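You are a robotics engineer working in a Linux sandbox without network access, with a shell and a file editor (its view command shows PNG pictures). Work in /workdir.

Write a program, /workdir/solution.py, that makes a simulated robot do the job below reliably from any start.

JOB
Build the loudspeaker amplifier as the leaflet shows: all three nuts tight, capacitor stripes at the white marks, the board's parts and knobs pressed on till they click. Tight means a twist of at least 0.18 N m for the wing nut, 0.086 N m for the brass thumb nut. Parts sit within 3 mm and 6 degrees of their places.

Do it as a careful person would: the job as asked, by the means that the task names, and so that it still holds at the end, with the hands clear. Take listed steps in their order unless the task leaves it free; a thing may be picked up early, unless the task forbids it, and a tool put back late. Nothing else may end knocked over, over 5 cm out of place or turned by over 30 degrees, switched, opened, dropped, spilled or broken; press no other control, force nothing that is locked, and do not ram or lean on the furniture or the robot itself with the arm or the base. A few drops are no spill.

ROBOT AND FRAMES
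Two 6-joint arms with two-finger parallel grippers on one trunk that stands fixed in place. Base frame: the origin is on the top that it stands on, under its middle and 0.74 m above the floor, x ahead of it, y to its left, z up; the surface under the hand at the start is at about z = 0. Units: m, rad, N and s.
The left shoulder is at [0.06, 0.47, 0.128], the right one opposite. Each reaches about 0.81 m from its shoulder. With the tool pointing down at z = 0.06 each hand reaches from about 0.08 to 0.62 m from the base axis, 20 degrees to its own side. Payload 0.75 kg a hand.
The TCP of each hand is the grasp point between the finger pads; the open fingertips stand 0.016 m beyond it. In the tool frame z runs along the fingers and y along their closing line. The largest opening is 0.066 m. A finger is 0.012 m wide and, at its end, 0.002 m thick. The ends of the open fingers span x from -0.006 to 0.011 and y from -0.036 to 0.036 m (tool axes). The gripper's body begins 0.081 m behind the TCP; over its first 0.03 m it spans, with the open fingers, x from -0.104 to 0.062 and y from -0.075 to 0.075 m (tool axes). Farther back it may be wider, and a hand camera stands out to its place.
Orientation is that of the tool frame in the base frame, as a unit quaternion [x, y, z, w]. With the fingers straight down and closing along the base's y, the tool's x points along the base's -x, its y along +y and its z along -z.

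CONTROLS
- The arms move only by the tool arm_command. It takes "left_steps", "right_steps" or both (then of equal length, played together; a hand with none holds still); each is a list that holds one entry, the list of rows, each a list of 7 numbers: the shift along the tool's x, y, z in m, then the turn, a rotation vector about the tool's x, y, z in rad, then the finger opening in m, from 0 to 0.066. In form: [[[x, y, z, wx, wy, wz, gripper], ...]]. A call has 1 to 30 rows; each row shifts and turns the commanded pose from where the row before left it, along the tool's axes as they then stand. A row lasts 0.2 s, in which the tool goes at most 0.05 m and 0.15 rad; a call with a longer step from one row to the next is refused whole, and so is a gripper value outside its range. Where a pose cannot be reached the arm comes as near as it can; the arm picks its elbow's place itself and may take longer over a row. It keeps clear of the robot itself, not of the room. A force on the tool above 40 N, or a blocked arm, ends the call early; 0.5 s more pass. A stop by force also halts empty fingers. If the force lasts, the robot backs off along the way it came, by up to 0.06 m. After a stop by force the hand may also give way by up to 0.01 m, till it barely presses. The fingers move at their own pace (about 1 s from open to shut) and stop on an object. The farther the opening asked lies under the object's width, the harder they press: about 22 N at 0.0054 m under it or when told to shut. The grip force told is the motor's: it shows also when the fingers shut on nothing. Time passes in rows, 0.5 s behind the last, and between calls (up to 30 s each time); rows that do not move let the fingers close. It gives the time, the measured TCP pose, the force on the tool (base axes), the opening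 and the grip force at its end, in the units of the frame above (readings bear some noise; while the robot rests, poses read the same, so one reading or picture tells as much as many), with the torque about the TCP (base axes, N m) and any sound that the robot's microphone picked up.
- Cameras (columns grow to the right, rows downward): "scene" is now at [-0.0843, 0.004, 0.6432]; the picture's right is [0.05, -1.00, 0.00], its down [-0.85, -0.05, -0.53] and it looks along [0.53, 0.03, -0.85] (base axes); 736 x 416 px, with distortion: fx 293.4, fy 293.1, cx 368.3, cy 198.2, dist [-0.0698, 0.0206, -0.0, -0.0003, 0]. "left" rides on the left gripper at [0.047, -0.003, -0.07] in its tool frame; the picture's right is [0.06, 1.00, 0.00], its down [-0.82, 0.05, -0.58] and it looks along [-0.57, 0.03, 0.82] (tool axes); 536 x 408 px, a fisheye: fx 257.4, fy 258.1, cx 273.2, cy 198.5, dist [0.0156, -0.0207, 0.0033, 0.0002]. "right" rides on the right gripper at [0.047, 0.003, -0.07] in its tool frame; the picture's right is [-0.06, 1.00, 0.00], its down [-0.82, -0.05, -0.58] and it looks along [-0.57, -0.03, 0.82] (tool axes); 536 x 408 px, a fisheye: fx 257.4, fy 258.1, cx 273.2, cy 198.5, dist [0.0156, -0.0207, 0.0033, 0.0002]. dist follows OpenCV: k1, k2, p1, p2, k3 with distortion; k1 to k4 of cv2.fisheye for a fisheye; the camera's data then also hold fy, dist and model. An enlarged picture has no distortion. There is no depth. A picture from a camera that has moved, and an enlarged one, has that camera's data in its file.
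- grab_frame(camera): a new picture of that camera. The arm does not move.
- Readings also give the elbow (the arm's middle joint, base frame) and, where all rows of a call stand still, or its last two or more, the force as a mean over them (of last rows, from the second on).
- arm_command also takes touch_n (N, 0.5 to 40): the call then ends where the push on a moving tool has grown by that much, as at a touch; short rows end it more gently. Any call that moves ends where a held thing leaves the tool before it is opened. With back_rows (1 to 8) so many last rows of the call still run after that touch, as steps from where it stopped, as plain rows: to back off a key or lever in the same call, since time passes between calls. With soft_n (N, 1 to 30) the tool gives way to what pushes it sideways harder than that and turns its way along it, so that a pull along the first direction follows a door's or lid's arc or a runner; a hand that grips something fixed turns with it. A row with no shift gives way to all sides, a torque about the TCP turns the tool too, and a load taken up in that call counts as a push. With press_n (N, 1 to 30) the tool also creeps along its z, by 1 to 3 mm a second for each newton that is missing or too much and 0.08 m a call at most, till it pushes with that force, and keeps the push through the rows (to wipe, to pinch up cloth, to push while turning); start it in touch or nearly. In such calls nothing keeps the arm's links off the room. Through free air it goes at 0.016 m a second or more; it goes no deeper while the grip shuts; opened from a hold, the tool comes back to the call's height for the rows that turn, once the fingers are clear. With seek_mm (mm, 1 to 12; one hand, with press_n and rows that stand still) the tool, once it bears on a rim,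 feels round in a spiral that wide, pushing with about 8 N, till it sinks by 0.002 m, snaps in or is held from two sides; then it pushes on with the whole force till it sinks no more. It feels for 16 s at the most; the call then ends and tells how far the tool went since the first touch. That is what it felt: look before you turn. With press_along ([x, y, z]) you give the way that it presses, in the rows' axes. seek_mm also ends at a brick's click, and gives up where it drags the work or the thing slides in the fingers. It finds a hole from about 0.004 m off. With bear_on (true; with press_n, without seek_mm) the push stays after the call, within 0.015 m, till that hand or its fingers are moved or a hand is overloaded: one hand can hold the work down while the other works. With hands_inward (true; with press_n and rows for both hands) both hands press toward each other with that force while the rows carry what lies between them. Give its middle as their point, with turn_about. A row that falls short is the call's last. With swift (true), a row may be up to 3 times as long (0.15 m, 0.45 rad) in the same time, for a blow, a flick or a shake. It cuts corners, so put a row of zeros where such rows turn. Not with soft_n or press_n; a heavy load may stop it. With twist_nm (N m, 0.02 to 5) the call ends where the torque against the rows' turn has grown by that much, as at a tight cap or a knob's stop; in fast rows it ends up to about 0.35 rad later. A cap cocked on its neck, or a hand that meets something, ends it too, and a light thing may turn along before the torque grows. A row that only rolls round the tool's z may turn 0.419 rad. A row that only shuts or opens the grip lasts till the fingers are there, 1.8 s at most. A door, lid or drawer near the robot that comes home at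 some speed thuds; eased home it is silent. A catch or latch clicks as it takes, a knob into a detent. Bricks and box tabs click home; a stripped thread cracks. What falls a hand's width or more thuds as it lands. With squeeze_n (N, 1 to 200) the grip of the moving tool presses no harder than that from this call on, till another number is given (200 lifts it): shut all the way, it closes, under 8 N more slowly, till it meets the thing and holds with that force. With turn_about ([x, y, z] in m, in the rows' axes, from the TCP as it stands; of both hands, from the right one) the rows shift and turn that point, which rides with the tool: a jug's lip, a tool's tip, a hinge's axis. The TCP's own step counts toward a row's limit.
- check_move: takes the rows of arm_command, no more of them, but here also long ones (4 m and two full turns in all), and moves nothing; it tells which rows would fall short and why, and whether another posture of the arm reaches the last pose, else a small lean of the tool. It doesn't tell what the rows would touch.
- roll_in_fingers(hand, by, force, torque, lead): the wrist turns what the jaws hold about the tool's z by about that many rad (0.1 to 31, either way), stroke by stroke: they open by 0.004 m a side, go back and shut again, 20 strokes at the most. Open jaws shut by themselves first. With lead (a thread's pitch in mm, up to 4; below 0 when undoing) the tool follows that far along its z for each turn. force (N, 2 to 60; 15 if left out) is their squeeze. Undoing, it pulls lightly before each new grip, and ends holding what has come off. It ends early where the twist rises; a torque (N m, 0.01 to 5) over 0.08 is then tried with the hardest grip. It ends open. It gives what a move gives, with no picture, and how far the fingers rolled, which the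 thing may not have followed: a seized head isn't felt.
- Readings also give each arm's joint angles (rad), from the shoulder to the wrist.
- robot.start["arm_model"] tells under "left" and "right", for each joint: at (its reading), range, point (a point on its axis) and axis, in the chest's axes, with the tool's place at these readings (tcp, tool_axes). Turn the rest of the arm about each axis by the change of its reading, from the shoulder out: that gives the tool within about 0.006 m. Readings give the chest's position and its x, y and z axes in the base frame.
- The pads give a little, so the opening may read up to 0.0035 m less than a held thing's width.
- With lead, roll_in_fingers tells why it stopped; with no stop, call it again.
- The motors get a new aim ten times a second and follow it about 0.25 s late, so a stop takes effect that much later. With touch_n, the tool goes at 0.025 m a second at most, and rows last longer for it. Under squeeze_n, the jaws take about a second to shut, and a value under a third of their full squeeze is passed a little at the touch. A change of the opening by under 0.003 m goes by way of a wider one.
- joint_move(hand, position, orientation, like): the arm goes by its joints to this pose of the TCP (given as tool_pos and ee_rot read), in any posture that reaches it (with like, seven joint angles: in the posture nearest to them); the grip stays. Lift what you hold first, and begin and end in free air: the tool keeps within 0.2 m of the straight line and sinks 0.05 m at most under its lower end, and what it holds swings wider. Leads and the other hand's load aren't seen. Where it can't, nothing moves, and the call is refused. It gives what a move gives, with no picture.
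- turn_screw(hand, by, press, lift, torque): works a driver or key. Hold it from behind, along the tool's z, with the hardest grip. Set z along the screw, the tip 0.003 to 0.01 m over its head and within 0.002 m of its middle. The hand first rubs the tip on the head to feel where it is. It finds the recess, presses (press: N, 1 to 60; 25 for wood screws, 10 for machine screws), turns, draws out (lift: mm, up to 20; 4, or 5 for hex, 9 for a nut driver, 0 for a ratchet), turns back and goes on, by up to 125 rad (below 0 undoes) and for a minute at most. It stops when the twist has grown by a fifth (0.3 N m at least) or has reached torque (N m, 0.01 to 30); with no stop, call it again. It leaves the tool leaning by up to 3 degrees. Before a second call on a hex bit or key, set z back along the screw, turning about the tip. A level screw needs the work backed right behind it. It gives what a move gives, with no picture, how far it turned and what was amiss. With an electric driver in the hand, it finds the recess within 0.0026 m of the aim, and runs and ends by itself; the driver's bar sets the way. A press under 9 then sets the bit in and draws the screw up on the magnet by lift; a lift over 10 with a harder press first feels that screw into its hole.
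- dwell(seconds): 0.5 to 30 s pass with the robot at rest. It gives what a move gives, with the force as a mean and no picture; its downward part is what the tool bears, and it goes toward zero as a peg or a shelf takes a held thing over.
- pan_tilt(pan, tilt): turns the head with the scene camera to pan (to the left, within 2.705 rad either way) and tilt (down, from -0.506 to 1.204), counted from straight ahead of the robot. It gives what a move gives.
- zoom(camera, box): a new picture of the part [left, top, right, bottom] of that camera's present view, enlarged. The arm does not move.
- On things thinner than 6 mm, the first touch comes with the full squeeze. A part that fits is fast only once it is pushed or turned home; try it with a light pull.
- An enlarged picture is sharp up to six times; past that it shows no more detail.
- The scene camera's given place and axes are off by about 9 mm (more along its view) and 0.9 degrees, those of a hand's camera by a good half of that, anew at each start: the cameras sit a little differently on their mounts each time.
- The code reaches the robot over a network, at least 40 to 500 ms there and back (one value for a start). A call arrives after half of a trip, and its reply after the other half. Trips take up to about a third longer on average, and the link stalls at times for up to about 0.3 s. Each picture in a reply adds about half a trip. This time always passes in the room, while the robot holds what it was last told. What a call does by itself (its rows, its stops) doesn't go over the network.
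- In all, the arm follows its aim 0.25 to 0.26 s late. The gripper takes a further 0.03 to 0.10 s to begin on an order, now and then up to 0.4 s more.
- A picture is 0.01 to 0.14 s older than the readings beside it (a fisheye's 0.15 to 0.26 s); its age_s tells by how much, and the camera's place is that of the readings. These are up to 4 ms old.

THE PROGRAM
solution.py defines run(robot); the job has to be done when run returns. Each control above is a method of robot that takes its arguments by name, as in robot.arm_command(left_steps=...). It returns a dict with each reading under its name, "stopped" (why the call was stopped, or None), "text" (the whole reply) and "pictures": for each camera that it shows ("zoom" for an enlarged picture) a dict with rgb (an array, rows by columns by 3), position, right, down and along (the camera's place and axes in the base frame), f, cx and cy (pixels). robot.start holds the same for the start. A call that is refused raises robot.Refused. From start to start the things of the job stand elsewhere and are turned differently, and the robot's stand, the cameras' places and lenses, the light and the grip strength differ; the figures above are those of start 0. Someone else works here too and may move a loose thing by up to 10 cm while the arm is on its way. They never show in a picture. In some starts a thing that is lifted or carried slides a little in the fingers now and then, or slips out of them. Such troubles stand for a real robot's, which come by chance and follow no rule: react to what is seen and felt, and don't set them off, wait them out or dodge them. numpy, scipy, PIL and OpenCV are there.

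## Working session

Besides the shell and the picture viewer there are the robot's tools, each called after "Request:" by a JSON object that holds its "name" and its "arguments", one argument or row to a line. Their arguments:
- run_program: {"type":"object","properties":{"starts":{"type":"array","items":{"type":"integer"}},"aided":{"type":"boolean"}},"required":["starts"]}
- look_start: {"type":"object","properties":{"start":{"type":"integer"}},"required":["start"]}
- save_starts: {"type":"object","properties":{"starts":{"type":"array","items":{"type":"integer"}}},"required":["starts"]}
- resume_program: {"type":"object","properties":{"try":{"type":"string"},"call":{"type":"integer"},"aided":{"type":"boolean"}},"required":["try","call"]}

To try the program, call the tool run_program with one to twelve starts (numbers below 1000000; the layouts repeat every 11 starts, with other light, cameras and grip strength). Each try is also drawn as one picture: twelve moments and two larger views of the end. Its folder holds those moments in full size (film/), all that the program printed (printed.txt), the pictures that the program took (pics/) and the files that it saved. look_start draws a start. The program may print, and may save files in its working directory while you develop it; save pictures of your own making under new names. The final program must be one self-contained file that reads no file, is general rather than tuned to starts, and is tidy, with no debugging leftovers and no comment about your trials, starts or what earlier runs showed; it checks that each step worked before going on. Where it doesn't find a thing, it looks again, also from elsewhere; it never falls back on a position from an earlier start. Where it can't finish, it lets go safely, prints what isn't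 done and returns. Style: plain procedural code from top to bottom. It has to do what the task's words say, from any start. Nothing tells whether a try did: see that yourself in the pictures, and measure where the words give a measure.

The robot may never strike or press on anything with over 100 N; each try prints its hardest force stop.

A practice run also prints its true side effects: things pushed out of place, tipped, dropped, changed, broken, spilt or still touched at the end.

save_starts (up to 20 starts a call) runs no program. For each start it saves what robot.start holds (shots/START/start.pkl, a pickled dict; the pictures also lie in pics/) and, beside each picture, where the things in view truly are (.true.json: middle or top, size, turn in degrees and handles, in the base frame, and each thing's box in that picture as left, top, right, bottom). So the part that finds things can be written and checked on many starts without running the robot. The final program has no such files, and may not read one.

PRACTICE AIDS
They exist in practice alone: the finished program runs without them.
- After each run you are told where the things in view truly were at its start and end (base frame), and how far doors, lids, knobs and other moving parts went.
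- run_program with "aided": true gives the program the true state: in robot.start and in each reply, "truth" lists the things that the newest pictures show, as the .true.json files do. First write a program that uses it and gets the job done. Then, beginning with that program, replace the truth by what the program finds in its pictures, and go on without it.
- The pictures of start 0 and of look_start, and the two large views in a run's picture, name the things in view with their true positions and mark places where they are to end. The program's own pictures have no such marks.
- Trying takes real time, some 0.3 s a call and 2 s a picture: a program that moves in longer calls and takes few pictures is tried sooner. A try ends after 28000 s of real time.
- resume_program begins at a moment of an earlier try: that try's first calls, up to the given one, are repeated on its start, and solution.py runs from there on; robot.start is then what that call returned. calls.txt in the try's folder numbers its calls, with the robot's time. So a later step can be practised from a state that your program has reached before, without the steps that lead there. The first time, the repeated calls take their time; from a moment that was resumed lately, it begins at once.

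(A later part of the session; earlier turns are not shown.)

```bash
cd /workdir && cat src/c_parts.py src/d_vision.py
```

```text
def polar(radius, degrees, z):
    return radius * np.cos(np.radians(degrees)), radius * np.sin(np.radians(degrees)), z


def ringed_hole(x, y, ring, hole):
    return [rod('grey', x, y, ring, 0, 0.04), rod('shade', x, y, hole, 0, 0.06)]


def capacitor_solids():
    solids = [rod('blue', 0, 0, 22, 1, 29), rod('blue', 0, 0, 20, 0, 30), rod('pale', 0, 0, 16.3, 30, 30.05)]
    for a, b in ((155, 180), (180, 205)):
        solids.append(block('white', [polar(8.2, a, 3.5), polar(11.25, a, 3.5), polar(11.25, b, 3.5), polar(8.2, b, 3.5)],
                            [polar(8.2, a, 30.3), polar(11.25, a, 29.7), polar(11.25, b, 29.7), polar(8.2, b, 30.3)]))
    return solids + [rod('metal', x, y, 1.5, -5.7, 0) for x, y in CAPACITOR_PINS]


def wing_nut_solids():
    solids = [rod('side', 0, 0, 13, 0, 7.9), rod('grey', 0, 0, 12.6, 7.9, 8), rod('shade', 0, 0, 6.6, 8, 8.05)]
    for sign in (-1, 1):
        for corners in (((5.3, 2), (11.3, 4), (16, 13), (5.3, 8)), ((5.3, 8), (16, 13), (13, 17), (8.8, 15.2))):
            solids.append(block('side', *([(sign * x, y, z) for x, z in corners] for y in (-1.4, 1.4))))
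    return solids


def board_solids():
    solids = [box('green', 0, 0, 150, 110, -2, 0), box('amber', -2, 2, 15.5, 21.7, 0, 20),
              box('black', *CARD_SEAT[:2], 41.5, 8.8, 0, 8.7), box('black', *FUSE_SEAT[:2], 23.6, 8.8, 0, 8.7)]
    for x, y in STUDS:
        solids += ringed_hole(x, y, 10, 4.8)
    for sign in (-1, 1):
        solids += ringed_hole(SINK_SEAT[0] + sign * 12.7, SINK_SEAT[1], 5.3, 3.1)
    for x, y, _ in CAPACITOR_SEATS:
        solids += [rod('white', x, y, 26.8, 0, 0.01), rod('green', x, y, 25.1, 0, 0.02),
                   box('white', x - 10.4, y, 4.2, 14, 0, 0.03)]
        for dx, dy in CAPACITOR_PINS:
            solids += ringed_hole(x + dx, y + dy, 4.5, 2.3)
    for x, y, _ in KNOB_SEATS:
        solids += [box('teal', x, y, 12.7, 11.6, 0, 8), rod('metal', x, y, 5.8, 8, 18)]
    return solids


def chassis_solids():
    solids = [box('side', 0, 0, 270, 135.8, PLATE - 2, PLATE - 0.05), box('grey', 0, 0, 270, 135.8, PLATE - 0.05, PLATE),
              rod('metal', *BOLT, 5.4, PLATE, 54.5)]
    solids += [box('black', 0, sign * 69, 270, 2.2, 2, 15.5) for sign in (-1, 1)]
    return solids + [rod('metal', BOARD_MIDDLE + x, y, 3.6, PLATE, 30.2 if x * y > 0 else 27) for x, y in STUDS]


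def tray_solids(length, width, height):
    return [box('side', 0, 0, length, width, 0, height - 0.05), box('wood', 0, 0, length, width, height - 0.05, height)]


def finger_solids(opening):
    solids = []
    for sign in (-1, 1):
        tip, root, wide, base = ([(x, sign * (opening / MM / 2 + y), z) for x, y in ((x0, y0), (x1, y0), (x1, y1), (x0, y1))]
                                 for x0, x1, y0, y1, z in ((-1.9, 8.05, -0.07, 1.36, 16), (-18.7, 17, 4.6, 22, -30),
                                                           (-18.7, 17, 4.6, 60, -30), (-33, 19, 8.6, 60, -70)))
        solids += [block('black', root, tip), block('black', base, wide)]
    return solids


# Places on the chassis and on the board; a seat is where the underside of a part's body ends up.
PLATE = 8.0
BOLT = (-90, 0)
BOARD_MIDDLE = 50
STUDS = ((-66, -46), (66, 46), (-66, 46), (66, -46))
CAPACITOR_PINS = ((5, 0), (-5, 3.3), (-5, -3.3))
CAPACITOR_SEATS = ((-44, 30, 0), (-44, 1, 0))
FUSE_SEAT, CARD_SEAT, SINK_SEAT = (-32, -34, 9), (44, 6, 9), (12, 42, 0)
KNOB_SEATS = ((-1, -38, 8.2), (24, -38, 8.2), (49, -38, 8.2))
TRAY_HOLES = {'capacitor': ((90, 52), (90, 0)), 'sink': ((90, -52),), 'card': ((45, 39),), 'fuse': ((45, -39),)}

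SOLIDS = {
    'mat': [box('mat', 0, 0, 315, 725.5, -0.1, 0)],
    'chassis': chassis_solids(),
    'small tray': tray_solids(226, 164, 14) + [rod('shade', 90, y, 15.6, 14, 14.05) for y in (0, 52)]
    + [box('shade', 90, -52, 4, 29.2, 14, 14.05), box('shade', 45, -39, 2.3, 16.4, 14, 14.05)]
    + [rod('wood', -90, y, 3, 14, 19) for y in (-58.5, -19.5, 19.5, 58.5)],
    'large tray': tray_solids(270, 180, 8) + [box('wood', -72, y, 90, 8, 8, 18) for y in (-46, 46)]
    + [rod('wood', 98, y, size, 8, top) for y in (-48, 48) for size, top in ((26, 20), (5, 28))],
    'board': board_solids(),
    'pad': [rod('black', 0, 0, 56, 0.5, 2.7), rod('side', 0, 0, 8, 2.7, 2.75)],
    'disc': [rod('side', 0, 0, 44, 0, 2.9), rod('grey', 0, 0, 43.6, 2.9, 3), rod('side', 0, 0, 8, 3, 3.05)],
    'transformer': [rod('copper', 0, 0, size, 21, top) for size, top in ((58.3, 21.6), (57.8, 24.5), (56.6, 27), (55, 28.8), (53, 29.8))]
    + [rod('side', 0, 0, size, low, 9.6) for size, low in ((57.8, 5.5), (56.6, 3), (53, 0))]
    + [rod('yellow', 0, 0, 58.5, 9.6, 21.5), rod('black', 0, 0, 27.2, 29.8, 29.9), rod('shade', 0, 0, 7.4, 29.9, 30)],
    'wing nut': wing_nut_solids(),
    'spacer': [rod('white', 0, 0, 12, 0.45, 11.55), rod('white end', 0, 0, 11.3, 0.25, 11.75), rod('side', 0, 0, 5, 0.2, 11.8)],
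    'thumb nut': [rod('brass', 0, 0, 16.1, 4.4, 12.1), rod('brass end', 0, 0, 15.1, 4, 13), rod('brass', 0, 0, 10, 0, 4),
                  rod('shade', 0, 0, 5.6, -0.05, 13.05)],
    'capacitor': capacitor_solids(),
    'fuse': [box('orange', 0, 0, 18.9, 4.3, 0.15, 11.85), box('orange end', 0, 0, 18.85, 4.25, 0.1, 11.9)]
    + [box('metal', x, 0, 5, 0.8, -6.1, 0.1) for x in (-4.75, 4.75)],
    'card': [box('red', 0, 0, 38, 1.5, 0, 28), box('shade', 0, 0, 20.2, 5.6, 9.5, 21.2), box('brass', 0, 0, 30, 1.5, -5.2, 0)],
    'sink': [box('black', 0, 0, 36, 4, 0, 30)] + [box('black', x, 0, 1.4, 14, 0, 30) for x in np.linspace(-17.3, 17.3, 8)]
    + [rod('metal', x, 0, 2.4, -5.5, 0) for x in (-12.7, 12.7)],
}
SOLIDS.update({f'{paint} knob': [rod(paint, 0, 0, 17.7, 0, 15.25), rod(paint, 0, 0, 16.2, 15.25, 16),
                                 rod('grey', 0, 0, 11.9, 16, 16.05), rod('shade', 0, 0, 6.6, 0, -0.05)]
               for paint in ('red', 'black')})
SOLIDS['stocked tray'] = SOLIDS['large tray'] + [rod('black', 98, 48, 56, 20, 23), rod('grey', 98, -48, 44, 20, 23)]
ROOM_BY_THE_MAT = [box('side', 0, 620, 1600, 200, 0, 900), box('side', -70, -428, 26, 26, 0, 8), box('side', -70, -589, 142, 300, 0, 11),
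                   box('side', -70, -593, 130, 300, 0, 39), box('side', -70, -615, 125, 260, 0, 80)]
ROBOT_STAND = [rod('side', 0, 0, 104, 0, 25), rod('side', 0, 0, 72, 0, 700)] + [rod('side', 50, y, 240, 0, 80) for y in (-470, 470)]
FIXTURES = ('mat', 'chassis', 'small tray', 'large tray')
SHAPES = {kind: shape_of(solids, 1.5 if kind in FIXTURES + ('stocked tray',) else 0.7 if kind == 'board' else 0.35)
          for kind, solids in SOLIDS.items()}

# The loose things in the order of search: how many, the paint that gives them away, and in how many
# ways they fit their seat (0: turned any way).
PARTS = {
    'board': (1, 'green', 1), 'transformer': (1, 'copper', 0), 'capacitor': (2, 'blue', 1), 'card': (1, 'red', 2),
    'fuse': (1, 'amber', 2), 'thumb nut': (2, 'brass', 0), 'red knob': (1, 'red', 0), 'pad': (1, 'black', 0),
    'sink': (1, 'black', 2), 'black knob': (2, 'black', 0), 'disc': (1, 'grey', 0), 'spacer': (4, 'white', 0),
    'wing nut': (1, 'grey', 2),
}


# ---------------------------------------------------------------- matching drawings to pictures

def pixels(picture, points):
    seen = moved(inv(picture['pose']), points)
    return picture['f'] * seen[..., :2] / np.maximum(seen[..., 2:], 1e-3) + picture['centre']


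def rays_through(picture, spots):
    flat = (np.asarray(spots, float) - picture['centre']) / picture['f']
    return np.concatenate([flat, np.ones_like(flat[..., :1])], -1) @ picture['pose'][:3, :3].T


def on_level(picture, spots, height):
    """Where the lines of sight through these pixels meet a level plane."""
    rays, eye = rays_through(picture, spots), picture['pose'][:3, 3]
    return eye + rays * (height - eye[2]) / np.minimum(rays[..., 2:], -1e-3)


def cast(shape, pose, eye, rays):
    """Distance to the first solid along each unit ray (inf for none), and that solid's paint."""
    eye, rays = moved(inv(pose), eye), rays @ pose[:3, :3]
    towards = shape['middle'] - eye
    ray, solid = np.nonzero((towards ** 2).sum(1) - (rays @ towards.T) ** 2 < shape['extent'] ** 2)
    slope = np.einsum('kpc,kc->kp', shape['normal'][solid], rays[ray]) + 1e-12
    crossing = (shape['offset'] - shape['normal'] @ eye)[solid] / slope
    radius = np.where(shape['radius'] > 0, shape['radius'], 10.0)[solid]
    a = (rays[ray, :2] ** 2).sum(1) + 1e-12
    b = (rays[ray, :2] * towards[solid, :2]).sum(1)
    square = b * b - a * ((towards[solid, :2] ** 2).sum(1) - radius ** 2)
    root = np.sqrt(np.maximum(square, 0))
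    near = np.maximum(np.where(slope < 0, crossing, -np.inf).max(1), (b - root) / a)
    far = np.minimum(np.where(slope > 0, crossing, np.inf).min(1), (b + root) / a)
    hits = np.nonzero((square > 0) & (near < far) & (near > 0))[0]
    hits = hits[np.argsort(-near[hits])]
    distance, paint = np.full(len(rays), np.inf), np.zeros(len(rays), int)
    distance[ray[hits]], paint[ray[hits]] = near[hits], shape['paint'][solid[hits]]
    return distance, paint


def cast_all(things, eye, rays):
    """As cast, for several (shape, pose) pairs; also tells which of them is hit (-1 for none)."""
    distance, paint, which = np.full(len(rays), np.inf), np.zeros(len(rays), int), np.full(len(rays), -1)
    for index, (shape, pose) in enumerate(things):
        reach, colour = cast(shape, pose, eye, rays)
        nearer = reach < distance
        distance[nearer], paint[nearer], which[nearer] = reach[nearer], colour[nearer], index
    return distance, paint, which


def outline(picture, shape, pose, others=(), step=5.0):
    """The thing's edges as this picture should show them, with the paints on their two sides."""
    eye = picture['pose'][:3, 3]
    local_eye = moved(inv(pose), eye)
    pixel = max(norm(local_eye - shape['centre']), 0.05) / picture['f']
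    use = np.nonzero(shape['rank'] % max(1, int(step * pixel / shape['pitch'] + 0.5)) == 0)[0]
    local, side = shape['point'][use], shape['side'][use, None]
    away = (local_eye - local) * [1, 1, 0]
    share = np.minimum(shape['radius'][shape['owner'][use], None] * abs(side) / norm(away, axis=1)[:, None], 1)
    local = local + share ** 2 * away + side * share * np.sqrt(1 - share ** 2) * np.cross(UP, away)
    point = moved(pose, local)
    spot = pixels(picture, point)
    height, width = picture['rgb'].shape[:2]
    keep = (spot > 3).all(1) & (spot < [width - 4, height - 4]).all(1) & ((point - eye) @ picture['pose'][:3, 2] > 0.02)
    use, local, point, spot = use[keep], local[keep], point[keep], spot[keep]
    things = [(shape, pose), *others]
    along = pixels(picture, point + 0.1 * MM * shape['direction'][use] @ pose[:3, :3].T) - spot
    keep = cast_all(things, eye, unit(point - eye))[0] > norm(point - eye, axis=1) - 0.3 * MM
    keep &= norm(along, axis=1) > 0.2 * 0.1 * MM * picture['f'] / norm(point - eye, axis=1)
    local, point, spot, normal = local[keep], point[keep], spot[keep], unit(along[keep])[:, ::-1] * [1, -1]
    rays = unit(rays_through(picture, np.vstack([spot - 1.2 * normal, spot + 1.2 * normal])))
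    distance, paint, which = (value.reshape(2, -1) for value in cast_all(things, eye, rays))
    flip = distance[1] < distance[0]
    normal[flip] *= -1
    paint[:, flip], which[:, flip] = paint[::-1, flip], which[::-1, flip]
    keep = (which[0] == 0) & (paint[0] != paint[1])
    return dict(local=local[keep], spot=spot[keep], normal=normal[keep], inner=paint[0, keep], outer=paint[1, keep])


def faces(picture, shape, pose, others=()):
    """Pixels spread over the thing with the paints to expect there, and the share of it that is in view."""
    eye = picture['pose'][:3, 3]
    corners = pixels(picture, moved(pose, np.where(np.indices((2, 2, 2)).reshape(3, -1).T, shape['low'], shape['high'])))
    spot = np.stack(np.meshgrid(*np.linspace(corners.min(0), corners.max(0), 17).T), -1).reshape(-1, 2)
    rays = unit(rays_through(picture, spot))
    distance, paint = cast(shape, pose, eye, rays)
    seen = (distance < cast_all(others, eye, rays)[0]) & (spot > 1).all(1) & (spot < np.array(picture['rgb'].shape[1::-1]) - 2).all(1)
    return spot[seen], paint[seen], seen.sum() / max(np.isfinite(distance).sum(), 1)


def to_hsv(picture, rgb):
    return cv2.cvtColor(rgb.astype(np.float32) * picture['gain'], cv2.COLOR_RGB2HSV)


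def likeness(hsv, paint):
    """How well colours fit a paint, from 0 to 1."""
    hue0, hue1, sat0, sat1, val0, val1 = np.moveaxis(PAINT_RANGES[paint], -1, 0)
    hue = np.abs((hsv[..., 0] - (hue0 + hue1) / 2 + 180) % 360 - 180) - (hue1 - hue0) / 2
    hue = hue * ((sat0 > 0) | (hsv[..., 1] > 0.25))
    sat = np.maximum(sat0 - hsv[..., 1], hsv[..., 1] - sat1)
    val = np.maximum(val0 - hsv[..., 2], hsv[..., 2] - val1)
    return np.clip(1 - np.maximum(np.maximum(hue / 8, sat / 0.12), val / 0.12), 0, 1)


def match_edges(picture, edges, span):
    """Looks up to span pixels to both sides of each edge point: offset of the best edge, and its merit."""
    steps = np.arange(-span - 3, span + 4, dtype=np.float32)
    across = edges['spot'][:, None] + edges['normal'][:, None] * steps[:, None]
    along = edges['normal'][:, None, ::-1] * [1, -1]
    profile = sum(cv2.remap(picture['rgb'], (across + k * along).astype(np.float32), None, cv2.INTER_LINEAR,
                            borderMode=cv2.BORDER_REPLICATE).astype(np.float32) for k in (-1.2, 0, 1.2)) / 3
    light = profile ** 1.5
    change = norm(light[:, 2:] - light[:, :-2], axis=2)
    contrast = norm(profile[:, 4:-2] - profile[:, 2:-4], axis=2) / (20 + 0.25 * profile[:, 3:-3].max(2))
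    hsv = to_hsv(picture, profile)
    inner, outer = (likeness(hsv, edges[side][:, None]) for side in ('inner', 'outer'))
    before, after = np.maximum(inner[:, :-6], inner[:, 1:-5]), np.minimum(inner[:, 6:], inner[:, 5:-1])
    beyond = np.where(edges['outer'][:, None] == PAINT['any'], 1 - after, np.maximum(outer[:, 6:], outer[:, 5:-1]))
    left, middle, right = change[:, 1:-3], change[:, 2:-2], change[:, 3:-1]
    merit = contrast ** 2 / (contrast ** 2 + 0.3 ** 2) * (0.2 + 0.8 * before) * (0.4 + 0.6 * beyond)
    merit *= (middle >= left) & (middle > right)
    best = (merit * (1 - 0.5 * (steps[3:-3] / span) ** 2) * (1 + 0.1 * np.minimum(contrast, 2))).argmax(1)
    pick = np.arange(len(best)), best
    fine = 0.5 * (right - left)[pick] / np.maximum((2 * middle - left - right)[pick], 1e-6)
    return best - span + np.clip(fine, -0.5, 0.5), merit[pick]


def spread(shifts, turns, axes=np.eye(3)):
    """The weight of a belief about a pose, from its spreads (mm and degrees) along three axes."""
    weight = np.zeros((6, 6))
    weight[:3, :3] = axes[:3, :3] / (np.ones(3) * shifts * MM) ** 2 @ axes[:3, :3].T
    weight[3:, 3:] = axes[:3, :3] / np.radians(np.ones(3) * turns) ** 2 @ axes[:3, :3].T
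    return weight


def edge_slopes(picture, point, normal, origin):
    """How each edge point moves across its edge (pixels) when the thing is nudged."""
    seen = moved(inv(picture['pose']), point)
    slope = np.c_[normal, -(normal * seen[:, :2]).sum(1) / seen[:, 2]] * picture['f'] / seen[:, 2:]
    slope = slope @ picture['pose'][:3, :3].T
    return np.c_[slope, np.cross(point - origin, slope)]


def unseen(pose):
    return dict(pose=pose, score=0.0, edges=0.0, count=0, share=0.0, weight=np.zeros((6, 6)))


def fit(picture, shape, pose, belief, others=(), spans=(8, 5, 3, 2), expected=None, step=5.0):
    """Moves the drawing onto the picture's edges. The belief ties it to the expected pose.

    Gives the pose, scores from 0 to 1 (in all, and for the edges alone), how much is in view (edge points, share)
    and what that tells (a weight).
    """
    expected = pose if expected is None else expected
    found = unseen(pose)
    for span in spans:
        edges = outline(picture, shape, pose, others, step)
        if len(edges['spot']) < 8:
            return found
        offset, merit = match_edges(picture, edges, span)
        goal = edges['spot'] + offset[:, None] * edges['normal']
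        for scale in (span, span / 2, span / 3, span / 4):
            point = moved(pose, edges['local'])
            miss = ((goal - pixels(picture, point)) * edges['normal']).sum(1)
            slopes = edge_slopes(picture, point, edges['normal'], pose[:3, 3])
            trust = merit / (1 + (miss / scale) ** 2) ** 2 / 1.5
            weight = slopes.T * trust @ slopes
            pull = slopes.T @ (trust * miss) + belief @ twist_between(pose, expected)
            pose = nudged(pose, np.linalg.solve(weight + belief, pull))
        _, cell, crowd = np.unique((edges['spot'] // step) @ [1, 1e4], return_inverse=True, return_counts=True)
        score = np.average(merit / (1 + (miss / 1.2) ** 4), weights=1 / np.maximum(crowd[cell], 2))
        found.update(pose=pose, score=float(score), count=len(miss), weight=weight)
    spot, paint, found['share'] = faces(picture, shape, pose, others)
    found['edges'] = found['score']
    if len(spot):
        columns, rows = np.round(spot).astype(int).T
        found['score'] *= float(likeness(to_hsv(picture, picture['rgb'][None, rows, columns])[0], paint).mean())
    return found


def facing(picture, point, radius, pixel):
    """The picture around a point, as a camera turned towards it would show it at this size of pixel."""
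    eye = picture['pose'][:3, 3]
    along = unit(point - eye)
    right = unit(np.cross(picture['pose'][:3, 1], along))
    half = int(radius / pixel) + 4
    view = dict(pose=frame(np.c_[right, np.cross(along, right), along], eye), f=norm(point - eye) / pixel,
                centre=np.array([half, half], float), gain=picture['gain'])
    finer = int(np.clip(picture['f'] / view['f'] + 0.5, 1, 4))
    side = (2 * half + 1) * finer
    corners = np.array([(0, 0), (side, 0), (side, side), (0, side)], np.float32)
    source = pixels(picture, eye + rays_through(view, (corners + 0.5) / finer - 0.5)).astype(np.float32)
    rgb = cv2.warpPerspective(picture['rgb'], cv2.getPerspectiveTransform(source, corners), (side, side), borderMode=cv2.BORDER_REPLICATE)
    view['rgb'] = cv2.resize(rgb, (2 * half + 1, 2 * half + 1), interpolation=cv2.INTER_AREA)
    return view


def search(picture, shape, poses, reach, others=(), detail=22):
    """Slides the drawing, in each of these poses, up to reach over the picture. Gives the poses, best first."""
    pixel = shape['size'] / detail
    view = facing(picture, moved(poses[0], shape['centre']), reach + 1.3 * shape['size'], pixel)
    smooth = cv2.GaussianBlur(view['rgb'].astype(np.float32), (0, 0), 0.7)
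    scale = 4 * (20 + 0.25 * smooth.max(2))
    dx, dy = cv2.Sobel(smooth, -1, 1, 0), cv2.Sobel(smooth, -1, 0, 1)
    strength = [norm(dx * np.cos(a) + dy * np.sin(a), axis=2) / scale for a in np.arange(8) * np.pi / 8]
    strength = [np.maximum(strength[k] - 0.7 * strength[(k + 4) % 8], 0) for k in range(8)]
    hsv = to_hsv(view, view['rgb'])
    maps = np.array([cv2.blur(s / (s + 0.25), (2, 2), anchor=(0, 0)) for s in strength] +
                    [likeness(hsv, paint) for paint in range(len(PAINTS))], np.float32)
    side, limit = maps.shape[1], int(reach / pixel)
    slides = np.stack(np.meshgrid(*[np.arange(-limit, limit + 1)] * 2), -1).reshape(-1, 2)
    slides = slides[norm(slides, axis=1) <= limit + 0.5]
    batches = np.array_split(slides @ [1, side], len(slides) // 200 + 1)
    results = []
    for pose in poses:
        edges = outline(view, shape, pose, others, 2.5)
        if len(edges['spot']) < 8:
            continue
        way = np.round(np.arctan2(edges['normal'][:, 1], edges['normal'][:, 0]) * 8 / np.pi).astype(int) % 8
        free = edges['outer'] == PAINT['any']
        inside, paint, _ = faces(view, shape, pose, others)
        layer = np.r_[way, 8 + edges['inner'], 8 + np.where(free, edges['inner'], edges['outer']), 8 + paint]
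        spot = np.vstack([edges['spot'], edges['spot'] + 0.5 - 1.6 * edges['normal'],
                          edges['spot'] + 0.5 + 1.6 * edges['normal'], inside + 0.5]).astype(int).clip(limit, side - 1 - limit)
        weight = np.r_[np.r_[np.full(len(way), 0.45), np.full(len(way), 0.25), np.where(free, -0.2, 0.2)] / (len(way) + 4),
                       np.full(len(paint), 0.5) / (len(paint) + 2)].astype(np.float32)
        index = (layer * side + spot[:, 1]) * side + spot[:, 0]
        score = np.concatenate([maps.ravel()[part[:, None] + index] @ weight for part in batches]) + 0.2 * free.mean()
        middle = moved(pose, shape['centre'])
        place = on_level(view, pixels(view, middle) + slides[score.argmax()], middle[2])
        results.append((score.max(), shift(*(place - middle)) @ pose))
    return [pose for _, pose in sorted(results, key=lambda result: -result[0])]


def likeliest(picture, shape, poses, others):
    """Of poses in which a thing fills the same room, the one whose paints fit the picture best."""
    view = facing(picture, moved(poses[0], shape['centre']), 1.2 * shape['size'], shape['size'] / 36)
    eye, hsv = view['pose'][:3, 3], to_hsv(view, view['rgb']).reshape(-1, 3)
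    rays = unit(rays_through(view, np.argwhere(np.ones(view['rgb'].shape[:2]))[:, ::-1]))
    hidden = cast_all(others, eye, rays)[0]
    scores = []
    for pose in poses:
        distance, paint = cast(shape, pose, eye, rays)
        seen = distance < hidden
        scores.append((likeness(hsv[seen], paint[seen]) - 0.4).sum())
    return poses[int(np.argmax(scores))]
```

```bash
cd /workdir && cat src/e_survey.py src/h_sight.py
```

```text
# ---------------------------------------------------------------- what is where

# WORLD holds what is known of the room: the pose of each fixture and the list of loose things.
WORLD = dict(things=[], obstacles=[])
GOOD_SCORE = 0.33


def fixtures():
    return [(SHAPES[kind], WORLD[kind]) for kind in FIXTURES if kind in WORLD]


def things_in_place(but=None):
    return [(SHAPES[thing['kind']], thing['pose']) for thing in WORLD['things']
            if thing is not but and thing['pose'] is not None]


def near(things, point, radius):
    return [(shape, pose) for shape, pose in things if norm(moved(pose, shape['centre']) - point) < radius + shape['size']]


def pose_of(carrier):
    return WORLD[carrier] if carrier in FIXTURES else next(thing['pose'] for thing in WORLD['things'] if thing['kind'] == carrier)


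def follow_fixture(kind, old, new):
    """Slides a tray, or the chassis with all that is on it, as a frame on it has gone from one pose to another."""
    change = shift(*new[:2, 3]) @ about_z(twist_between(old, new)[5]) @ shift(*-old[:2, 3])
    WORLD[kind] = change @ WORLD[kind]
    for thing in WORLD['things']:
        if kind == 'chassis' and thing['seat'] is not None and thing['pose'] is not None:
            thing['pose'] = change @ thing['pose']


def level_at(point):
    """The height of the surface that a small thing would rest on here."""
    level = 0.0
    decks = [(WORLD[kind], size, height) for kind, size, height in
             (('small tray', (113, 82), 14), ('large tray', (135, 90), 8), ('chassis', (135, 70), PLATE))]
    decks += [(WORLD['large tray'] @ shift(0.098, y), (13, 13), 20) for y in (-0.048, 0.048)]
    decks += [(thing['pose'], (75, 55), 0) for thing in WORLD['things'] if thing['kind'] == 'board' and thing['done']]
    for pose, size, height in decks:
        if (abs(moved(inv(pose), point)[:2]) < np.array(size) * MM).all():
            level = max(level, pose[2, 3] + height * MM)
    return level


def tray_seats(kind):
    return [WORLD['small tray'] @ shift(x * MM, y * MM, 14 * MM) @ about_z(np.pi / 2) for x, y in TRAY_HOLES.get(kind, ())]


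def turns(kind, count):
    ways = PARTS[kind][2]
    return [about_z(angle) for angle in np.arange(count // ways if ways else 1) * 2 * np.pi / count]


def rest_poses(kind, level):
    """The ways a thing can rest on a surface, each with its middle above the origin."""
    shape = SHAPES[kind]
    ways = []
    if kind not in ('card', 'fuse', 'sink'):
        ways += [(turn, -shape['low'][2]) for turn in turns(kind, 36 if kind == 'board' else 24)]
    if kind in ('thumb nut', 'red knob', 'black knob'):
        ways.append((about_x(np.pi), shape['high'][2]))
    if kind not in ('board', 'pad', 'disc', 'transformer'):
        ways += [(about_z(angle) @ about_x(np.pi / 2), shape['high'][1])
                 for angle in np.arange(12 if kind == 'spacer' else 24) * np.pi / 12]
    return [frame(turn, (*-moved(turn, shape['centre'])[:2], level + height)) for turn, height in ways]


def best_fit(picture, kind, poses, reach, belief, others, tries=3, guesses=()):
    """Searches for a thing in these poses and fits the likeliest ones, and the guesses as they are."""
    shape = SHAPES[kind]
    best = unseen(poses[0])
    for pose in [*search(picture, shape, poses, reach, others, 45 if shape['size'] > 0.06 else 22)[:tries], *guesses]:
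        middle = moved(pose, shape['centre'])
        rough = facing(picture, middle, 1.5 * shape['size'], shape['size'] / (110 if shape['size'] > 0.06 else 40))
        found = fit(rough, shape, pose, belief, others, (7, 5, 3), step=3)
        found = fit(picture, shape, found['pose'], belief, others, (5, 3, 2), pose)
        if found['score'] > best['score']:
            best = found
    if kind in ('capacitor', 'sink') and best['score'] > 0.1:
        ends = [np.eye(4)] + [shift(z=0.03) @ about_y(np.pi)] * int(best['pose'][2, 2] < 0.5)
        rolls = turns(kind, 36 if kind == 'capacitor' else 2)
        poses = [likeliest(picture, shape, [best['pose'] @ end @ roll for roll in rolls], others) for end in ends]
        best = max((fit(picture, shape, pose, belief, others, (3, 2)) for pose in poses), key=lambda found: found['score'])
    return best


def examine(picture, kind, spot, others):
    """Tries a thing of this kind at a spot of a scene picture, on each surface that it could stand on."""
    shape = SHAPES[kind]
    belief = spread((10, 10, 8), (7, 7, 15)) if kind == 'board' else spread((10, 10, 0.7), (3, 3, 15))
    rise = shape['centre'][2] - shape['low'][2]
    around = [on_level(picture, spot, height + rise) + (dx, dy, 0) for height in (0, 0.02)
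              for dx, dy in ((0, 0), (0.008, 0), (-0.008, 0), (0, 0.008), (0, -0.008))]
    best = unseen(np.eye(4))
    for level in [0.014] if kind == 'board' else sorted({level_at(point) for point in around}):
        point = on_level(picture, spot, level + rise)
        poses = [shift(*point[:2]) @ pose for pose in rest_poses(kind, level)]
        poses += [seat @ turn for seat in tray_seats(kind) if norm(seat[:2, 3] - point[:2]) < 0.02 and level > 0.01
                  for turn in turns(kind, 24 if kind == 'capacitor' else 2)]
        found = best_fit(picture, kind, poses, 0.006 + 0.3 * shape['size'], belief, near(others, point, 0.06),
                         6 if kind == 'wing nut' else 3)
        if kind != 'board' and abs(level_at(moved(found['pose'], shape['centre'])) - level) > MM:
            found['score'] *= 0.8
        found['score'] *= min(1.0, found['share'] / 0.6) ** 2
        if found['score'] > best['score']:
            best = found
    return best


def shrunk(picture, factor):
    return dict(picture, rgb=cv2.resize(picture['rgb'], None, fx=1 / factor, fy=1 / factor, interpolation=cv2.INTER_AREA),
                f=picture['f'] / factor, centre=(picture['centre'] + 0.5) / factor - 0.5)


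def in_work_area(points):
    x, y = points[..., 0], points[..., 1]
    inside = (x > -0.07) & (x < 0.68) & (y > WORLD['kit edge'] - 0.02) & (y < WORLD['wall'] - 0.01)
    for foot, right, left in WORLD['leaflets']:
        inside &= (x < foot) | (y < right - 0.6 * (x - foot)) | (y > left + 0.6 * (x - foot))
    for cx, cy, radius in ((0, 0, 0.055), (0.05, 0.47, 0.105), (0.05, -0.47, 0.105)):
        inside &= np.hypot(x - cx, y - cy) > radius
    return inside


def paint_spots(picture, kind, known):
    """Middles of the patches of a thing's paint in a wide picture that no known thing accounts for."""
    small, paint = shrunk(picture, 2), PARTS[kind][1]
    mask = likeness(to_hsv(small, small['rgb']), PAINT[paint]) > 0.75
    spots = np.c_[columns, rows]
    keep = in_work_area(on_level(small, spots, 0.008))
    eye = small['pose'][:3, 3]
    _, under, which = cast_all([(grown(shape), pose) for shape, pose in [(SHAPES['chassis'], WORLD['chassis'])] + known], eye,
                               unit(rays_through(small, spots[keep])))
    on_plate, on_board = (which == 0) & (under == PAINT['grey']), (under == PAINT['green']) & (paint != 'green')
    if paint in ('grey', 'white'):
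        plate = np.zeros(mask.shape + (1,), np.float32)
        plate[rows[keep], columns[keep], 0] = on_plate
        usual = cv2.blur(small['rgb'] * plate, (45, 45)) / (cv2.blur(plate, (45, 45))[..., None] + 1e-6)
        on_plate &= abs(small['rgb'] / (usual + 1) - 1).max(2)[rows[keep], columns[keep]] > 0.13
        on_board[:] = False
    keep[keep] = (which < 0) | on_plate | on_board
    mask[rows[~keep], columns[~keep]] = False
    mask = cv2.morphologyEx(mask.astype(np.uint8), cv2.MORPH_OPEN, np.ones((2, 2)))
    count, _, stats, middles = cv2.connectedComponentsWithStats(cv2.morphologyEx(mask, cv2.MORPH_CLOSE, np.ones((7, 7))))
    spots = []
    for index in range(1, count):
        size = SHAPES[kind]['size'] * small['f'] / norm(on_level(small, middles[index], 0) - eye)
        if (0.02 if kind == 'wing nut' else 0.2) < stats[index, cv2.CC_STAT_AREA] / size ** 2 < 6:
            spots.append(middles[index] * 2 + 0.5)
    return spots


def grown(shape, margin=1.5 * MM):
    """The shape made a little larger all round, for ray casting."""
    return dict(shape, offset=shape['offset'] + margin, extent=shape['extent'] + 2 * margin,
                radius=np.where(shape['radius'] > 0, shape['radius'] + margin, 0))


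def misses_at(kind, pose):
    """How often a hand has come in vain for such a thing here."""
    return sum(one == kind and norm((place - pose)[:3, 3]) < 0.012 for one, place in WORLD['misses'])


def find_kind(picture, kind, hands):
    """Fits of all the unknown things of one kind that a wide picture shows, the surest first."""
    known = things_in_place() + hands
    found = [examine(picture, kind, spot, known + fixtures()[1:]) for spot in paint_spots(picture, kind, known)]
    for candidate in found:
        candidate['score'] *= 0.6 ** misses_at(kind, candidate['pose'])
    sure, taken = [], [moved(pose, shape['centre']) for shape, pose in known if shape is SHAPES[kind]]
    for candidate in sorted(found, key=lambda one: -one['score']):
        middle = moved(candidate['pose'], SHAPES[kind]['centre'])
        if candidate['score'] > GOOD_SCORE and in_work_area(middle) and all(norm(middle - other) > 0.011 for other in taken):
            sure.append(candidate)
            taken.append(middle)
    note('find', kind, [round(float(one['score']), 2) for one in found])  # DBG
    return sure


def top_view(picture):
    """The bench seen straight from above: its colours and the place of each cell."""
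    x, y = np.meshgrid(np.arange(0.0, 0.7, 0.003), np.arange(-0.5, 0.66, 0.003), indexing='ij')
    points = np.stack([x, y, 0 * x], -1)
    small = shrunk(picture, 4)
    return cv2.remap(small['rgb'], pixels(small, points).astype(np.float32), None, cv2.INTER_LINEAR), points


def patches(mask, least):
    """The connected patches of a mask with at least so many cells, the largest first."""
    count, labels, stats, _ = cv2.connectedComponentsWithStats(
        cv2.morphologyEx(mask.astype(np.uint8), cv2.MORPH_OPEN, np.ones((3, 3))))
    return [labels == 1 + index for index in np.argsort(-stats[1:, cv2.CC_STAT_AREA]) if stats[1 + index, cv2.CC_STAT_AREA] >= least]


def white_balance(colours, brightness=0.55):
    """Gains that make the chassis plate, of which these are colours, a middle grey."""
    return (brightness / np.maximum(np.median(colours, 0), 1)).astype(np.float32)


def find_fixtures(picture):
    """Finds the mat, the chassis and the trays, and corrects the picture's colours and its camera's pose by them."""
    top, points = top_view(picture)
    hsv = to_hsv(picture, top)
    blue = patches((abs(hsv[..., 0] - 207) < 14) & (hsv[..., 1] > 0.32) & (points[..., 1] > -0.34), 150)
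    if not blue:
        return False
    cells = points[np.any(blue, 0)]
    low, high = cells.min(0), cells.max(0)
    over_mat = ((points[..., 1] > low[1]) & (points[..., 1] < high[1]) & (points[..., 0] < high[0] + 0.012)
                & (points[..., 0] > 0.08))
    grey = patches(over_mat & (hsv[..., 1] < 0.26) & (hsv[..., 2] > 0.2) & (abs(hsv[..., 0] - 35) > 25) | over_mat & (hsv[..., 1] < 0.13), 1500)
    if not grey:
        return False
    picture['gain'] = white_balance(top[grey[0]])
    hsv = to_hsv(picture, top)
    (x, y), sides, angle = cv2.minAreaRect(points[grey[0]][:, :2].astype(np.float32))
    lengthwise = np.radians(angle if sides[0] > sides[1] else angle + 90)
    loose = spread(15, 1.2)
    found = {'mat': best_fit(picture, 'mat', [shift(*(low + high) / 2) @ about_z(a) for a in (-0.03, 0, 0.03)], 0.08, loose, [], 1)}
    level_camera(picture, found)
    flat = spread((15, 15, 1), (0.3, 0.3, 3))
    found['chassis'] = best_fit(picture, 'chassis', [shift(x, y) @ about_z(lengthwise + a) for a in (0, np.pi)], 0.03, flat, [])
    middle = found['mat']['pose'][:3, 3]
    for kind, offset, reach in (('small tray', (-0.03, -0.25, 0), 0.07), ('large tray', (-0.03, 0.24, 0), 0.1)):
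        poses = [shift(*middle + offset) @ about_z(a) for a in np.radians(np.arange(-42, 43, 3))]
        found[kind] = best_fit(picture, 'stocked tray' if kind == 'large tray' else kind, poses, reach, flat,
                               [(SHAPES['mat'], found['mat']['pose'])])
    for _ in range(2):
        for kind in FIXTURES:
            others = [(SHAPES[other], found[other]['pose']) for other in FIXTURES if other != kind]
            found[kind] = fit(picture, SHAPES[kind], found[kind]['pose'], spread(3, 0.5), others, (4, 3, 2))
        level_camera(picture, found)
    note('fixtures', {kind: round(found[kind]['score'], 2) for kind in FIXTURES})  # DBG
    if min(one['score'] for one in found.values()) < 0.18 or found['chassis']['score'] < 0.35:
        return False
    WORLD.update({kind: found[kind]['pose'] for kind in FIXTURES})
    WORLD['bench'] = shape_of([(paint, moved(WORLD[kind], corners), radius) for kind in FIXTURES
                               for paint, corners, radius in SOLIDS[kind]], 1.5)
    find_surroundings(picture)
    return True


def level_camera(picture, found):
    """Moves the camera so that the fixtures lie flat on the bench, and settles their poses."""
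    total, pull, levers = np.diag(np.diag(spread(20, 2))[2:5]), np.zeros(3), {}
    for kind, one in found.items():
        x, y, z = one['pose'][:3, 3]
        levers[kind] = np.array([z, -one['pose'][1, 2], one['pose'][0, 2]]), np.array([[1, y, -x], [0, 1, 0], [0, 0, 1]])
        weight = inv(inv(one['weight'] + spread(50, 10))[2:5, 2:5] + inv(spread(0.7, 0.05))[2:5, 2:5])
        total += levers[kind][1].T @ weight @ levers[kind][1]
        pull -= levers[kind][1].T @ weight @ levers[kind][0]
    lift, roll, pitch = np.linalg.solve(total, pull)
    correction = frame(rotation([roll, pitch, 0]), (0, 0, lift))
    picture['pose'] = correction @ picture['pose']
    for kind, one in found.items():
        weight = one['weight'] + spread(50, 10)
        off = levers[kind][0] + levers[kind][1] @ [lift, roll, pitch]
        dx, dy, turn = np.linalg.solve(weight[np.ix_([0, 1, 5], [0, 1, 5])], weight[[0, 1, 5], 2:5] @ off)
        pose = correction @ one['pose']
        one['pose'] = shift(pose[0, 3] + dx, pose[1, 3] + dy) @ about_z(heading(pose) + turn)


def find_surroundings(picture):
    """Finds what the arms have to keep clear of: the wall, the other kit on its red mat, the leaflets."""
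    top, points = top_view(picture)
    x, y = points[:, 0, 0], points[0, :, 1]
    far, middle = WORLD['mat'][0, 3] + 0.1575, WORLD['mat'][1, 3]
    WORLD['wall'], WORLD['kit edge'] = middle + 0.52, middle - 0.405
    paper = to_hsv(picture, top)[..., 1] < 0.16
    strip = paper[(x > far + 0.045) & (x < far + 0.065)].mean(0) * (y > WORLD['kit edge']) * (y < WORLD['wall'] - 0.03)
    centre = y[np.convolve(strip, np.ones(int(0.436 / (y[1] - y[0]))), 'same').argmax()]
    foot = x[((paper[:, abs(y - centre) < 0.2].mean(1) > 0.5) & (x > far) | (x > far + 0.04)).argmax()]
    WORLD['leaflets'] = [(foot, centre - 0.218, centre + 0.218), (far + 0.003, middle - 0.88, middle - 0.448)]
< truncated lines 278-285 >
...--------------------------- taking pictures

def camera_pose(data):
    left, _, right = np.linalg.svd(np.array([data['right'], data['down'], data['along']]).T)
    return frame(left @ right, data['position'])


def enlarged(camera, left, top, width, height):
    data = call('zoom', camera=camera, box=[float(value) for value in (left, top, left + width, top + height)])['pictures']['zoom']
    return dict(rgb=data['rgb'], f=data['f'], centre=np.array([data['cx'], data['cy']]), pose=camera_pose(data))


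def scene_picture(points):
    """A sharp picture from the head of the part of the bench that holds these points, pieced from enlargements."""
    lens = WORLD['scene lens']
    seen = moved(inv(camera_pose(lens)), points)
    matrix = np.array([[lens['f'], 0, lens['cx']], [0, lens['fy'], lens['cy']], [0, 0, 1]])
    spots = cv2.projectPoints(seen, np.zeros(3), np.zeros(3), matrix, np.array(lens['dist'], float))[0][:, 0]
    whole = np.array(lens['rgb'].shape[1::-1])
    size = whole * max(1 / 6, lens['f'] / 1750)
    low, high = np.clip(spots.min(0), 0, whole - size), np.clip(spots.max(0) - size, 0, whole - size)
    starts = [np.linspace(a, max(a, b), int(np.ceil(max(b - a, 0) / (0.96 * side))) + 1) for a, b, side in zip(low, high, size)]
    tiles = [enlarged('scene', left, top, *size) for top in starts[1] for left in starts[0]]
    f = min(tile['f'] for tile in tiles)
    centre = f * np.max([tile['centre'] / tile['f'] for tile in tiles], 0)
    width, height = (centre + f * np.max([(whole - tile['centre']) / tile['f'] for tile in tiles], 0)).astype(int)
    rgb = np.full((height, width, 3), (150, 120, 90), np.uint8)
    for tile in tiles:
        scale = f / tile['f']
        cv2.warpAffine(tile['rgb'], np.c_[scale * np.eye(2), centre - scale * tile['centre']], (int(width), int(height)),
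                       rgb, cv2.INTER_LINEAR, cv2.BORDER_TRANSPARENT)
    return dict(rgb=rgb, f=f, centre=centre, pose=WORLD['scene fix'] @ tiles[0]['pose'], gain=WORLD['scene gain'])


def hand_picture(hand, points=None, margin=12):
    """A picture from a hand's camera, enlarged to these points (or a wide one)."""
    arm = ARMS[hand]
    lens = arm['lens']
    low, high = lens['cx'] - np.array([170, 170 + lens['cx'] - lens['cy']]), np.array([lens['cx'] + 170, lens['cy'] + 150])
    if points is not None:
        seen = moved(inv(tool_pose(hand) @ arm['mount']), points)
        spots = [lens['cx'], lens['cy']] + unit(seen[:, :2]) * lens['f'] * np.arctan2(norm(seen[:, :2], axis=1), seen[:, 2])[:, None]
        low, high = np.clip(spots.min(0) - margin, [60, 0], [400, 300]), np.clip(spots.max(0) + margin, [130, 70], [476, 380])
    side = np.clip((high - low).max(), 90, 360)
    picture = enlarged(hand, *np.clip((low + high - side) / 2, [40, 0], [496 - side, 408 - side]), side, side)
    arm['joints'] = ideal_joints(hand, picture['pose'] @ inv(arm['told mount']))
    picture.update(pose=tool_pose(hand) @ arm['mount'], gain=arm['gain'])
    note_picture(hand, picture)  # DBG
    return picture


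def corners_of(shape, pose, margin=0.0):
    return moved(pose, np.where(np.indices((2, 2, 2)).reshape(3, -1).T, shape['low'] - margin, shape['high'] + margin))


def fingers_of(hand):
    return shape_of(finger_solids(max(ARMS[hand]['width'], 0.0)), 0.5, -20), tool_pose(hand)


def held_by(hand):
    held = ARMS[hand]['held']
    return [(SHAPES[held['kind']], tool_pose(hand) @ held['grip'])] if held else []


def spread_about(point, pose, shifts, turns, axes=np.eye(3)):
    """A belief about a pose whose spreads hold at a point away from its origin."""
    lever = np.eye(6)
    lever[:3, 3:] = np.cross(np.eye(3), point - pose[:3, 3]).T
    return lever.T @ spread(shifts, turns, axes) @ lever


# ---------------------------------------------------------------- getting to know the arms

def wake(robot):
    WORLD.update(robot=robot, things=[], obstacles=[], misses=[], clicked=False, dice=np.random.default_rng(0))
    for hand in SHOULDERS:
        lens = robot.start['pictures'][hand]
        mount = inv(read_pose(robot.start, hand)) @ camera_pose(lens)
        ARMS[hand] = {'lens': lens, 'told mount': mount, 'mount': mount, 'gain': np.full(3, 1 / 255, np.float32),
                      'base': np.eye(4), 'offsets': np.zeros(6), 'tool': np.eye(4), 'way': np.zeros(6),
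                      'aim': np.eye(4), 'loaded': False, 'opening': WIDEST, 'held': None, 'views': []}
    take_readings(robot.start)


def find_mount(hand):
    """Finds how the hand's camera sits, from the fingers that it sees."""
    arm = ARMS[hand]
    belief, worst = spread(4, 0.35), 1.0
    for opening, spans in ((WIDEST, (40, 30, 20, 10, 5, 3, 2)), (0.03, (8, 5, 3, 2))):
        set_grip(hand, opening)
        shape, pose = fingers_of(hand)
        picture = hand_picture(hand, moved(pose, [(0, y, z) for y in (-0.04, 0.04) for z in (0.016, -0.015)]))
        picture['pose'] = arm['mount']
        found = fit(picture, shape, np.eye(4), belief, spans=spans)
        arm['mount'] = inv(found['pose']) @ arm['mount']
        belief, worst = belief + found['weight'] / 4, min(worst, found['score'])
    note('mount', hand, round(worst, 2), (twist_between(arm['told mount'], arm['mount']) * 1000).round(1))  # DBG
    set_grip(hand, WIDEST)
    return worst > 0.45


def view_poses(hand, area, reach, count):
    """Varied poses, well clear of everything, from which the hand's camera sees the ground within reach (x, y) of a frame."""
    poses, dice = [], WORLD['dice']
    for _ in range(600):
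        target = moved(area, [*dice.uniform(-1, 1, 2) * reach, 0])
        outward = np.arctan2(*(target - SHOULDERS[hand])[1::-1])
        pose = (about_z(outward) @ frame(rotation([dice.uniform(-0.6, 0.6), dice.uniform(-0.75, 0.25), 0]))
                @ about_z(dice.uniform(-2.7, 2.7)) @ about_y(np.pi))
        camera = pose @ ARMS[hand]['mount']
        poses.append(shift(*target - camera[:3, 3] - camera[:3, 2] * dice.uniform(0.16, 0.27)) @ pose)
    poses = np.array(poses)
    joints = joints_for(hand, poses)
    sight = (poses @ ARMS[hand]['mount'])[:, 2, 2]
    good = within_limits(hand, joints) & (abs(joints[:, 3]) < 1.2) & (joints[:, 2] > 0.7) & (sight < -0.55)
    if not good.any():
        return []
    good[good] = gaps(hand, joints[good], hand_balls(WIDEST), room())[1].min(1) > 0.03
    chosen = list(np.nonzero(good)[0][:1])
    while len(chosen) < min(count, good.sum()):
        apart = norm((joints[:, None] - joints[chosen]) * [2, 2, 1.5, 1.2, 1.2, 0.4], axis=2).min(1)
        chosen.append(np.argmax(apart * good))
    return poses[sorted(chosen, key=lambda index: joints[index, 5])]


def bench_view(hand, unsure):
    """Finds the tool's true pose from the chassis, the trays and the mat in a wide picture, and keeps it."""
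    arm, chassis = ARMS[hand], WORLD['chassis']
    picture, loose = hand_picture(hand), things_in_place()
    shape, _ = fingers_of(hand)
    spot, paint, _ = faces(picture, SHAPES['chassis'], chassis, [fingers_of(hand)])
    columns, rows = spot[paint == PAINT['grey']].astype(int).T
    if len(rows) < 15:
        return
    picture['gain'] = white_balance(picture['rgb'][rows, columns])
    starts = [picture['pose']]
    if unsure:
        poses = search(picture, SHAPES['chassis'], [chassis @ about_z(a) for a in np.linspace(-0.09, 0.09, 7)], 0.04,
                       [fingers_of(hand)] + loose, 50)
        starts += [chassis @ inv(pose) @ picture['pose'] for pose in poses[:2]]
    best = dict(score=0.5)
    for camera in starts:
        for spans in ((16, 12, 9, 7, 5), (4, 3, 2)):
            found = fit(dict(picture, pose=camera), WORLD['bench'], np.eye(4), spread_about(chassis[:3, 3], np.eye(4), 15, 3),
                        loose + [(shape, camera @ inv(arm['mount']))], spans)
            camera = inv(found['pose']) @ camera
        if found['score'] > best['score'] and found['count'] > 60:
            best = dict(found, pose=camera @ inv(arm['mount']), joints=arm['joints'], gain=picture['gain'])
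    if 'joints' in best:
        floor = inv(spread_about(best['pose'][:3, 3], np.eye(4), 0.5, 0.08))
        arm['views'].append(dict(best, root=np.linalg.cholesky(inv(4 * inv(best['weight'] + np.eye(6)) + floor)).T))
        arm['gain'] = np.median([view['gain'] for view in arm['views']], 0)
    note('view', hand, round(best['score'], 2), 'joints' in best and (twist_between(tool_pose(hand), best['pose']) * 1000).round(1))  # DBG


def fit_arm(hand):
    """Sets the arm's errors (its joints' offsets, how it stands, how its fingers sit) to agree with the views."""
    arm = ARMS[hand]
    spreads = np.array([15, 10, 15, 30, 22, 40, 12, 12, 2, 3, 3, 0.1, 0.8, 0.6, 1.5, 3, 3, 2]) / 1000
    stand_point = shift(*SHOULDERS[hand])

    def misses(errors):
        scaled = errors * spreads
        arm.update(offsets=scaled[:6], base=nudged(stand_point, scaled[6:12]) @ inv(stand_point), tool=nudged(np.eye(4), scaled[12:]))
        each = [view['root'] @ twist_between(np.eye(4), view['pose'] @ inv(tool_pose(hand, view['joints']))) for view in arm['views']]
        return np.concatenate([miss / (1 + (miss @ miss) / 30) ** 0.35 for miss in each] + [errors])

    arm['errors'] = least_squares(misses, arm.get('errors', np.zeros(18)), diff_step=None, max_nfev=15).x
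    misses(arm['errors'])


def calibrate(hand):
    """Learns where the hand truly is for its readings, from views of the bench."""
    arm = ARMS[hand]
    for count in (9, 5, 5):
        for pose in view_poses(hand, WORLD['chassis'], (0.11, 0.05), count):
            if within_limits(hand, joints_for(hand, pose)) and route(hand, joints_for(hand, pose)):
                travel(hand, pose, rest=2)
                bench_view(hand, len(arm['views']) < 4)
            if arm['views']:
                fit_arm(hand)
        if len(arm['views']) >= 7:
            note('arm', hand, (arm['offsets'] * 1000).round(), arm['gain'] * 255)  # DBG
            return
    raise RuntimeError(f'the {hand} hand\'s camera does not find the chassis')


# ---------------------------------------------------------------- looking over the bench

def bench_picture():
    return scene_picture([(x, y, 0) for x in (-0.05, 0.3, 0.66) for y in (-0.42, 0.58)])


def survey():
    """Takes the arms out of the way and finds the fixtures and the parts from the head."""
    for hand, arm in ARMS.items():
        follow(hand, sweep(hand, [arm['joints'], joints_for(hand, rest_pose(hand))]), 2)
    for pan, tilt in ((0.0, 1.0), (0.15, 0.9), (-0.1, 1.1)):
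        call('pan_tilt', pan=pan, tilt=tilt)
        WORLD.update({'scene lens': call('grab_frame', camera='scene')['pictures']['scene'],
                      'scene fix': np.eye(4), 'scene gain': np.full(3, 1 / 255, np.float32)})
        picture = bench_picture()
        told = picture['pose']
        if find_fixtures(picture):
            WORLD.update({'scene fix': picture['pose'] @ inv(told), 'scene gain': picture['gain']})
            WORLD['things'] = [dict(kind=kind, pose=None, last=WORLD['mat'], seat=None, done=False, fumbles=0, tries=0)
                               for kind in PARTS for _ in range(PARTS[kind][0])]
            find_things(picture)
            return
    raise RuntimeError('the chassis and the trays are not to be seen')


def loose_things(kind):
    held = [arm['held'] for arm in ARMS.values()]
    return [thing for thing in WORLD['things']
            if thing['kind'] == kind and thing['seat'] is None and not any(thing is one for one in held)]


def is_there(picture, thing):
    shape, pose = SHAPES[thing['kind']], thing['pose']
    others = near(things_in_place(thing) + fixtures()[1:], pose[:3, 3], 0.06)
    return fit(picture, shape, pose, spread((2, 2, 0.7), (2, 2, 5)), others, (7, 5, 3, 2))['score'] > GOOD_SCORE


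def find_things(picture):
    """Looks in a scene picture for each loose thing that is missing or isn't where it was."""
    hands = [(shape_of([box('side', -25, 0, 180, 150, -260, -70), box('side', 0, 0, 60, 130, -70, 16)], None), tool_pose(hand))
             for hand in ARMS]
    doubted = [thing for kind in PARTS for thing in loose_things(kind) if thing['pose'] is None or not is_there(picture, thing)]
    former = [(thing['kind'], thing['pose']) for thing in doubted if thing['pose'] is not None]
    for thing in doubted:
        thing['pose'] = None
    for kind in PARTS:
        wanted = [thing for thing in doubted if thing['kind'] == kind]
        poses = [found['pose'] for found in find_kind(picture, kind, hands)] if wanted else []
        poses += [pose for one, pose in former if one == kind and all(norm((pose - new)[:3, 3]) > 0.015 for new in poses)]
        for thing, pose in zip(wanted, poses):
            thing['pose'] = pose
        if wanted: note('found', kind, len(wanted), [pose[:3, 3].round(3) for pose in poses[:len(wanted)]])  # DBG


def look_over():
    """Takes the arms out of the way, and finds anew from the head what has moved."""
    for hand in ARMS:
        park(hand)
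    picture = bench_picture()
    note_scene(picture)  # DBG
    for kind in FIXTURES[1:]:
        pose, others = WORLD[kind], things_in_place() + fixtures()[:1]
        found = fit(picture, SHAPES[kind], pose, spread((5, 5, 0.3), (0.1, 0.1, 2)), others, (16, 12, 8, 5, 3, 2))
        if found['edges'] < 0.3:
            wider = best_fit(picture, kind, [pose @ about_z(angle) for angle in np.radians(np.arange(-36, 37, 3))], 0.11,
                             spread((15, 15, 0.3), (0.1, 0.1, 3)), fixtures()[:1])
            wider = fit(picture, SHAPES[kind], wider['pose'], spread((5, 5, 0.3), (0.1, 0.1, 2)), others, (5, 3, 2))
            found = wider if wider['edges'] > found['edges'] + 0.1 else found
        note('fixture', kind, found['edges'], twist_between(pose, found['pose']) * 1000)  # DBG
        follow_fixture(kind, pose, found['pose'])
    find_things(picture)


def hunt(thing):
    """Looks for a missing thing with the hands' cameras: from all sides where it was last, then over the whole bench."""
    last = thing['last'][:3, 3] * [1, 1, 0]
    spots = [np.array([x, y, 0]) for x in (0.08, 0.23, 0.38, 0.52) for y in np.arange(-0.32, 0.5, 0.16)]
    for spot, count in [(last, 4)] + [(spot, 1) for spot in sorted(spots, key=lambda spot: norm(spot - last))]:
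        hand = min(ARMS, key=lambda hand: abs(norm(spot - SHOULDERS[hand]) - 0.4))
        ARMS[hand]['opening'] = WIDEST
        for pose in view_poses(hand, shift(*spot), (0.02, 0.02), count):
            if route(hand, joints_for(hand, pose)):
                travel(hand, pose, rest=2)
                picture = hand_picture(hand)
                note_fit('hunt', picture, [])  # DBG
                for found in find_kind(picture, thing['kind'], [fingers_of(hand)]):
                    thing['pose'] = found['pose']
                    return
    raise RuntimeError(f'the {thing["kind"]} is not to be found')
```

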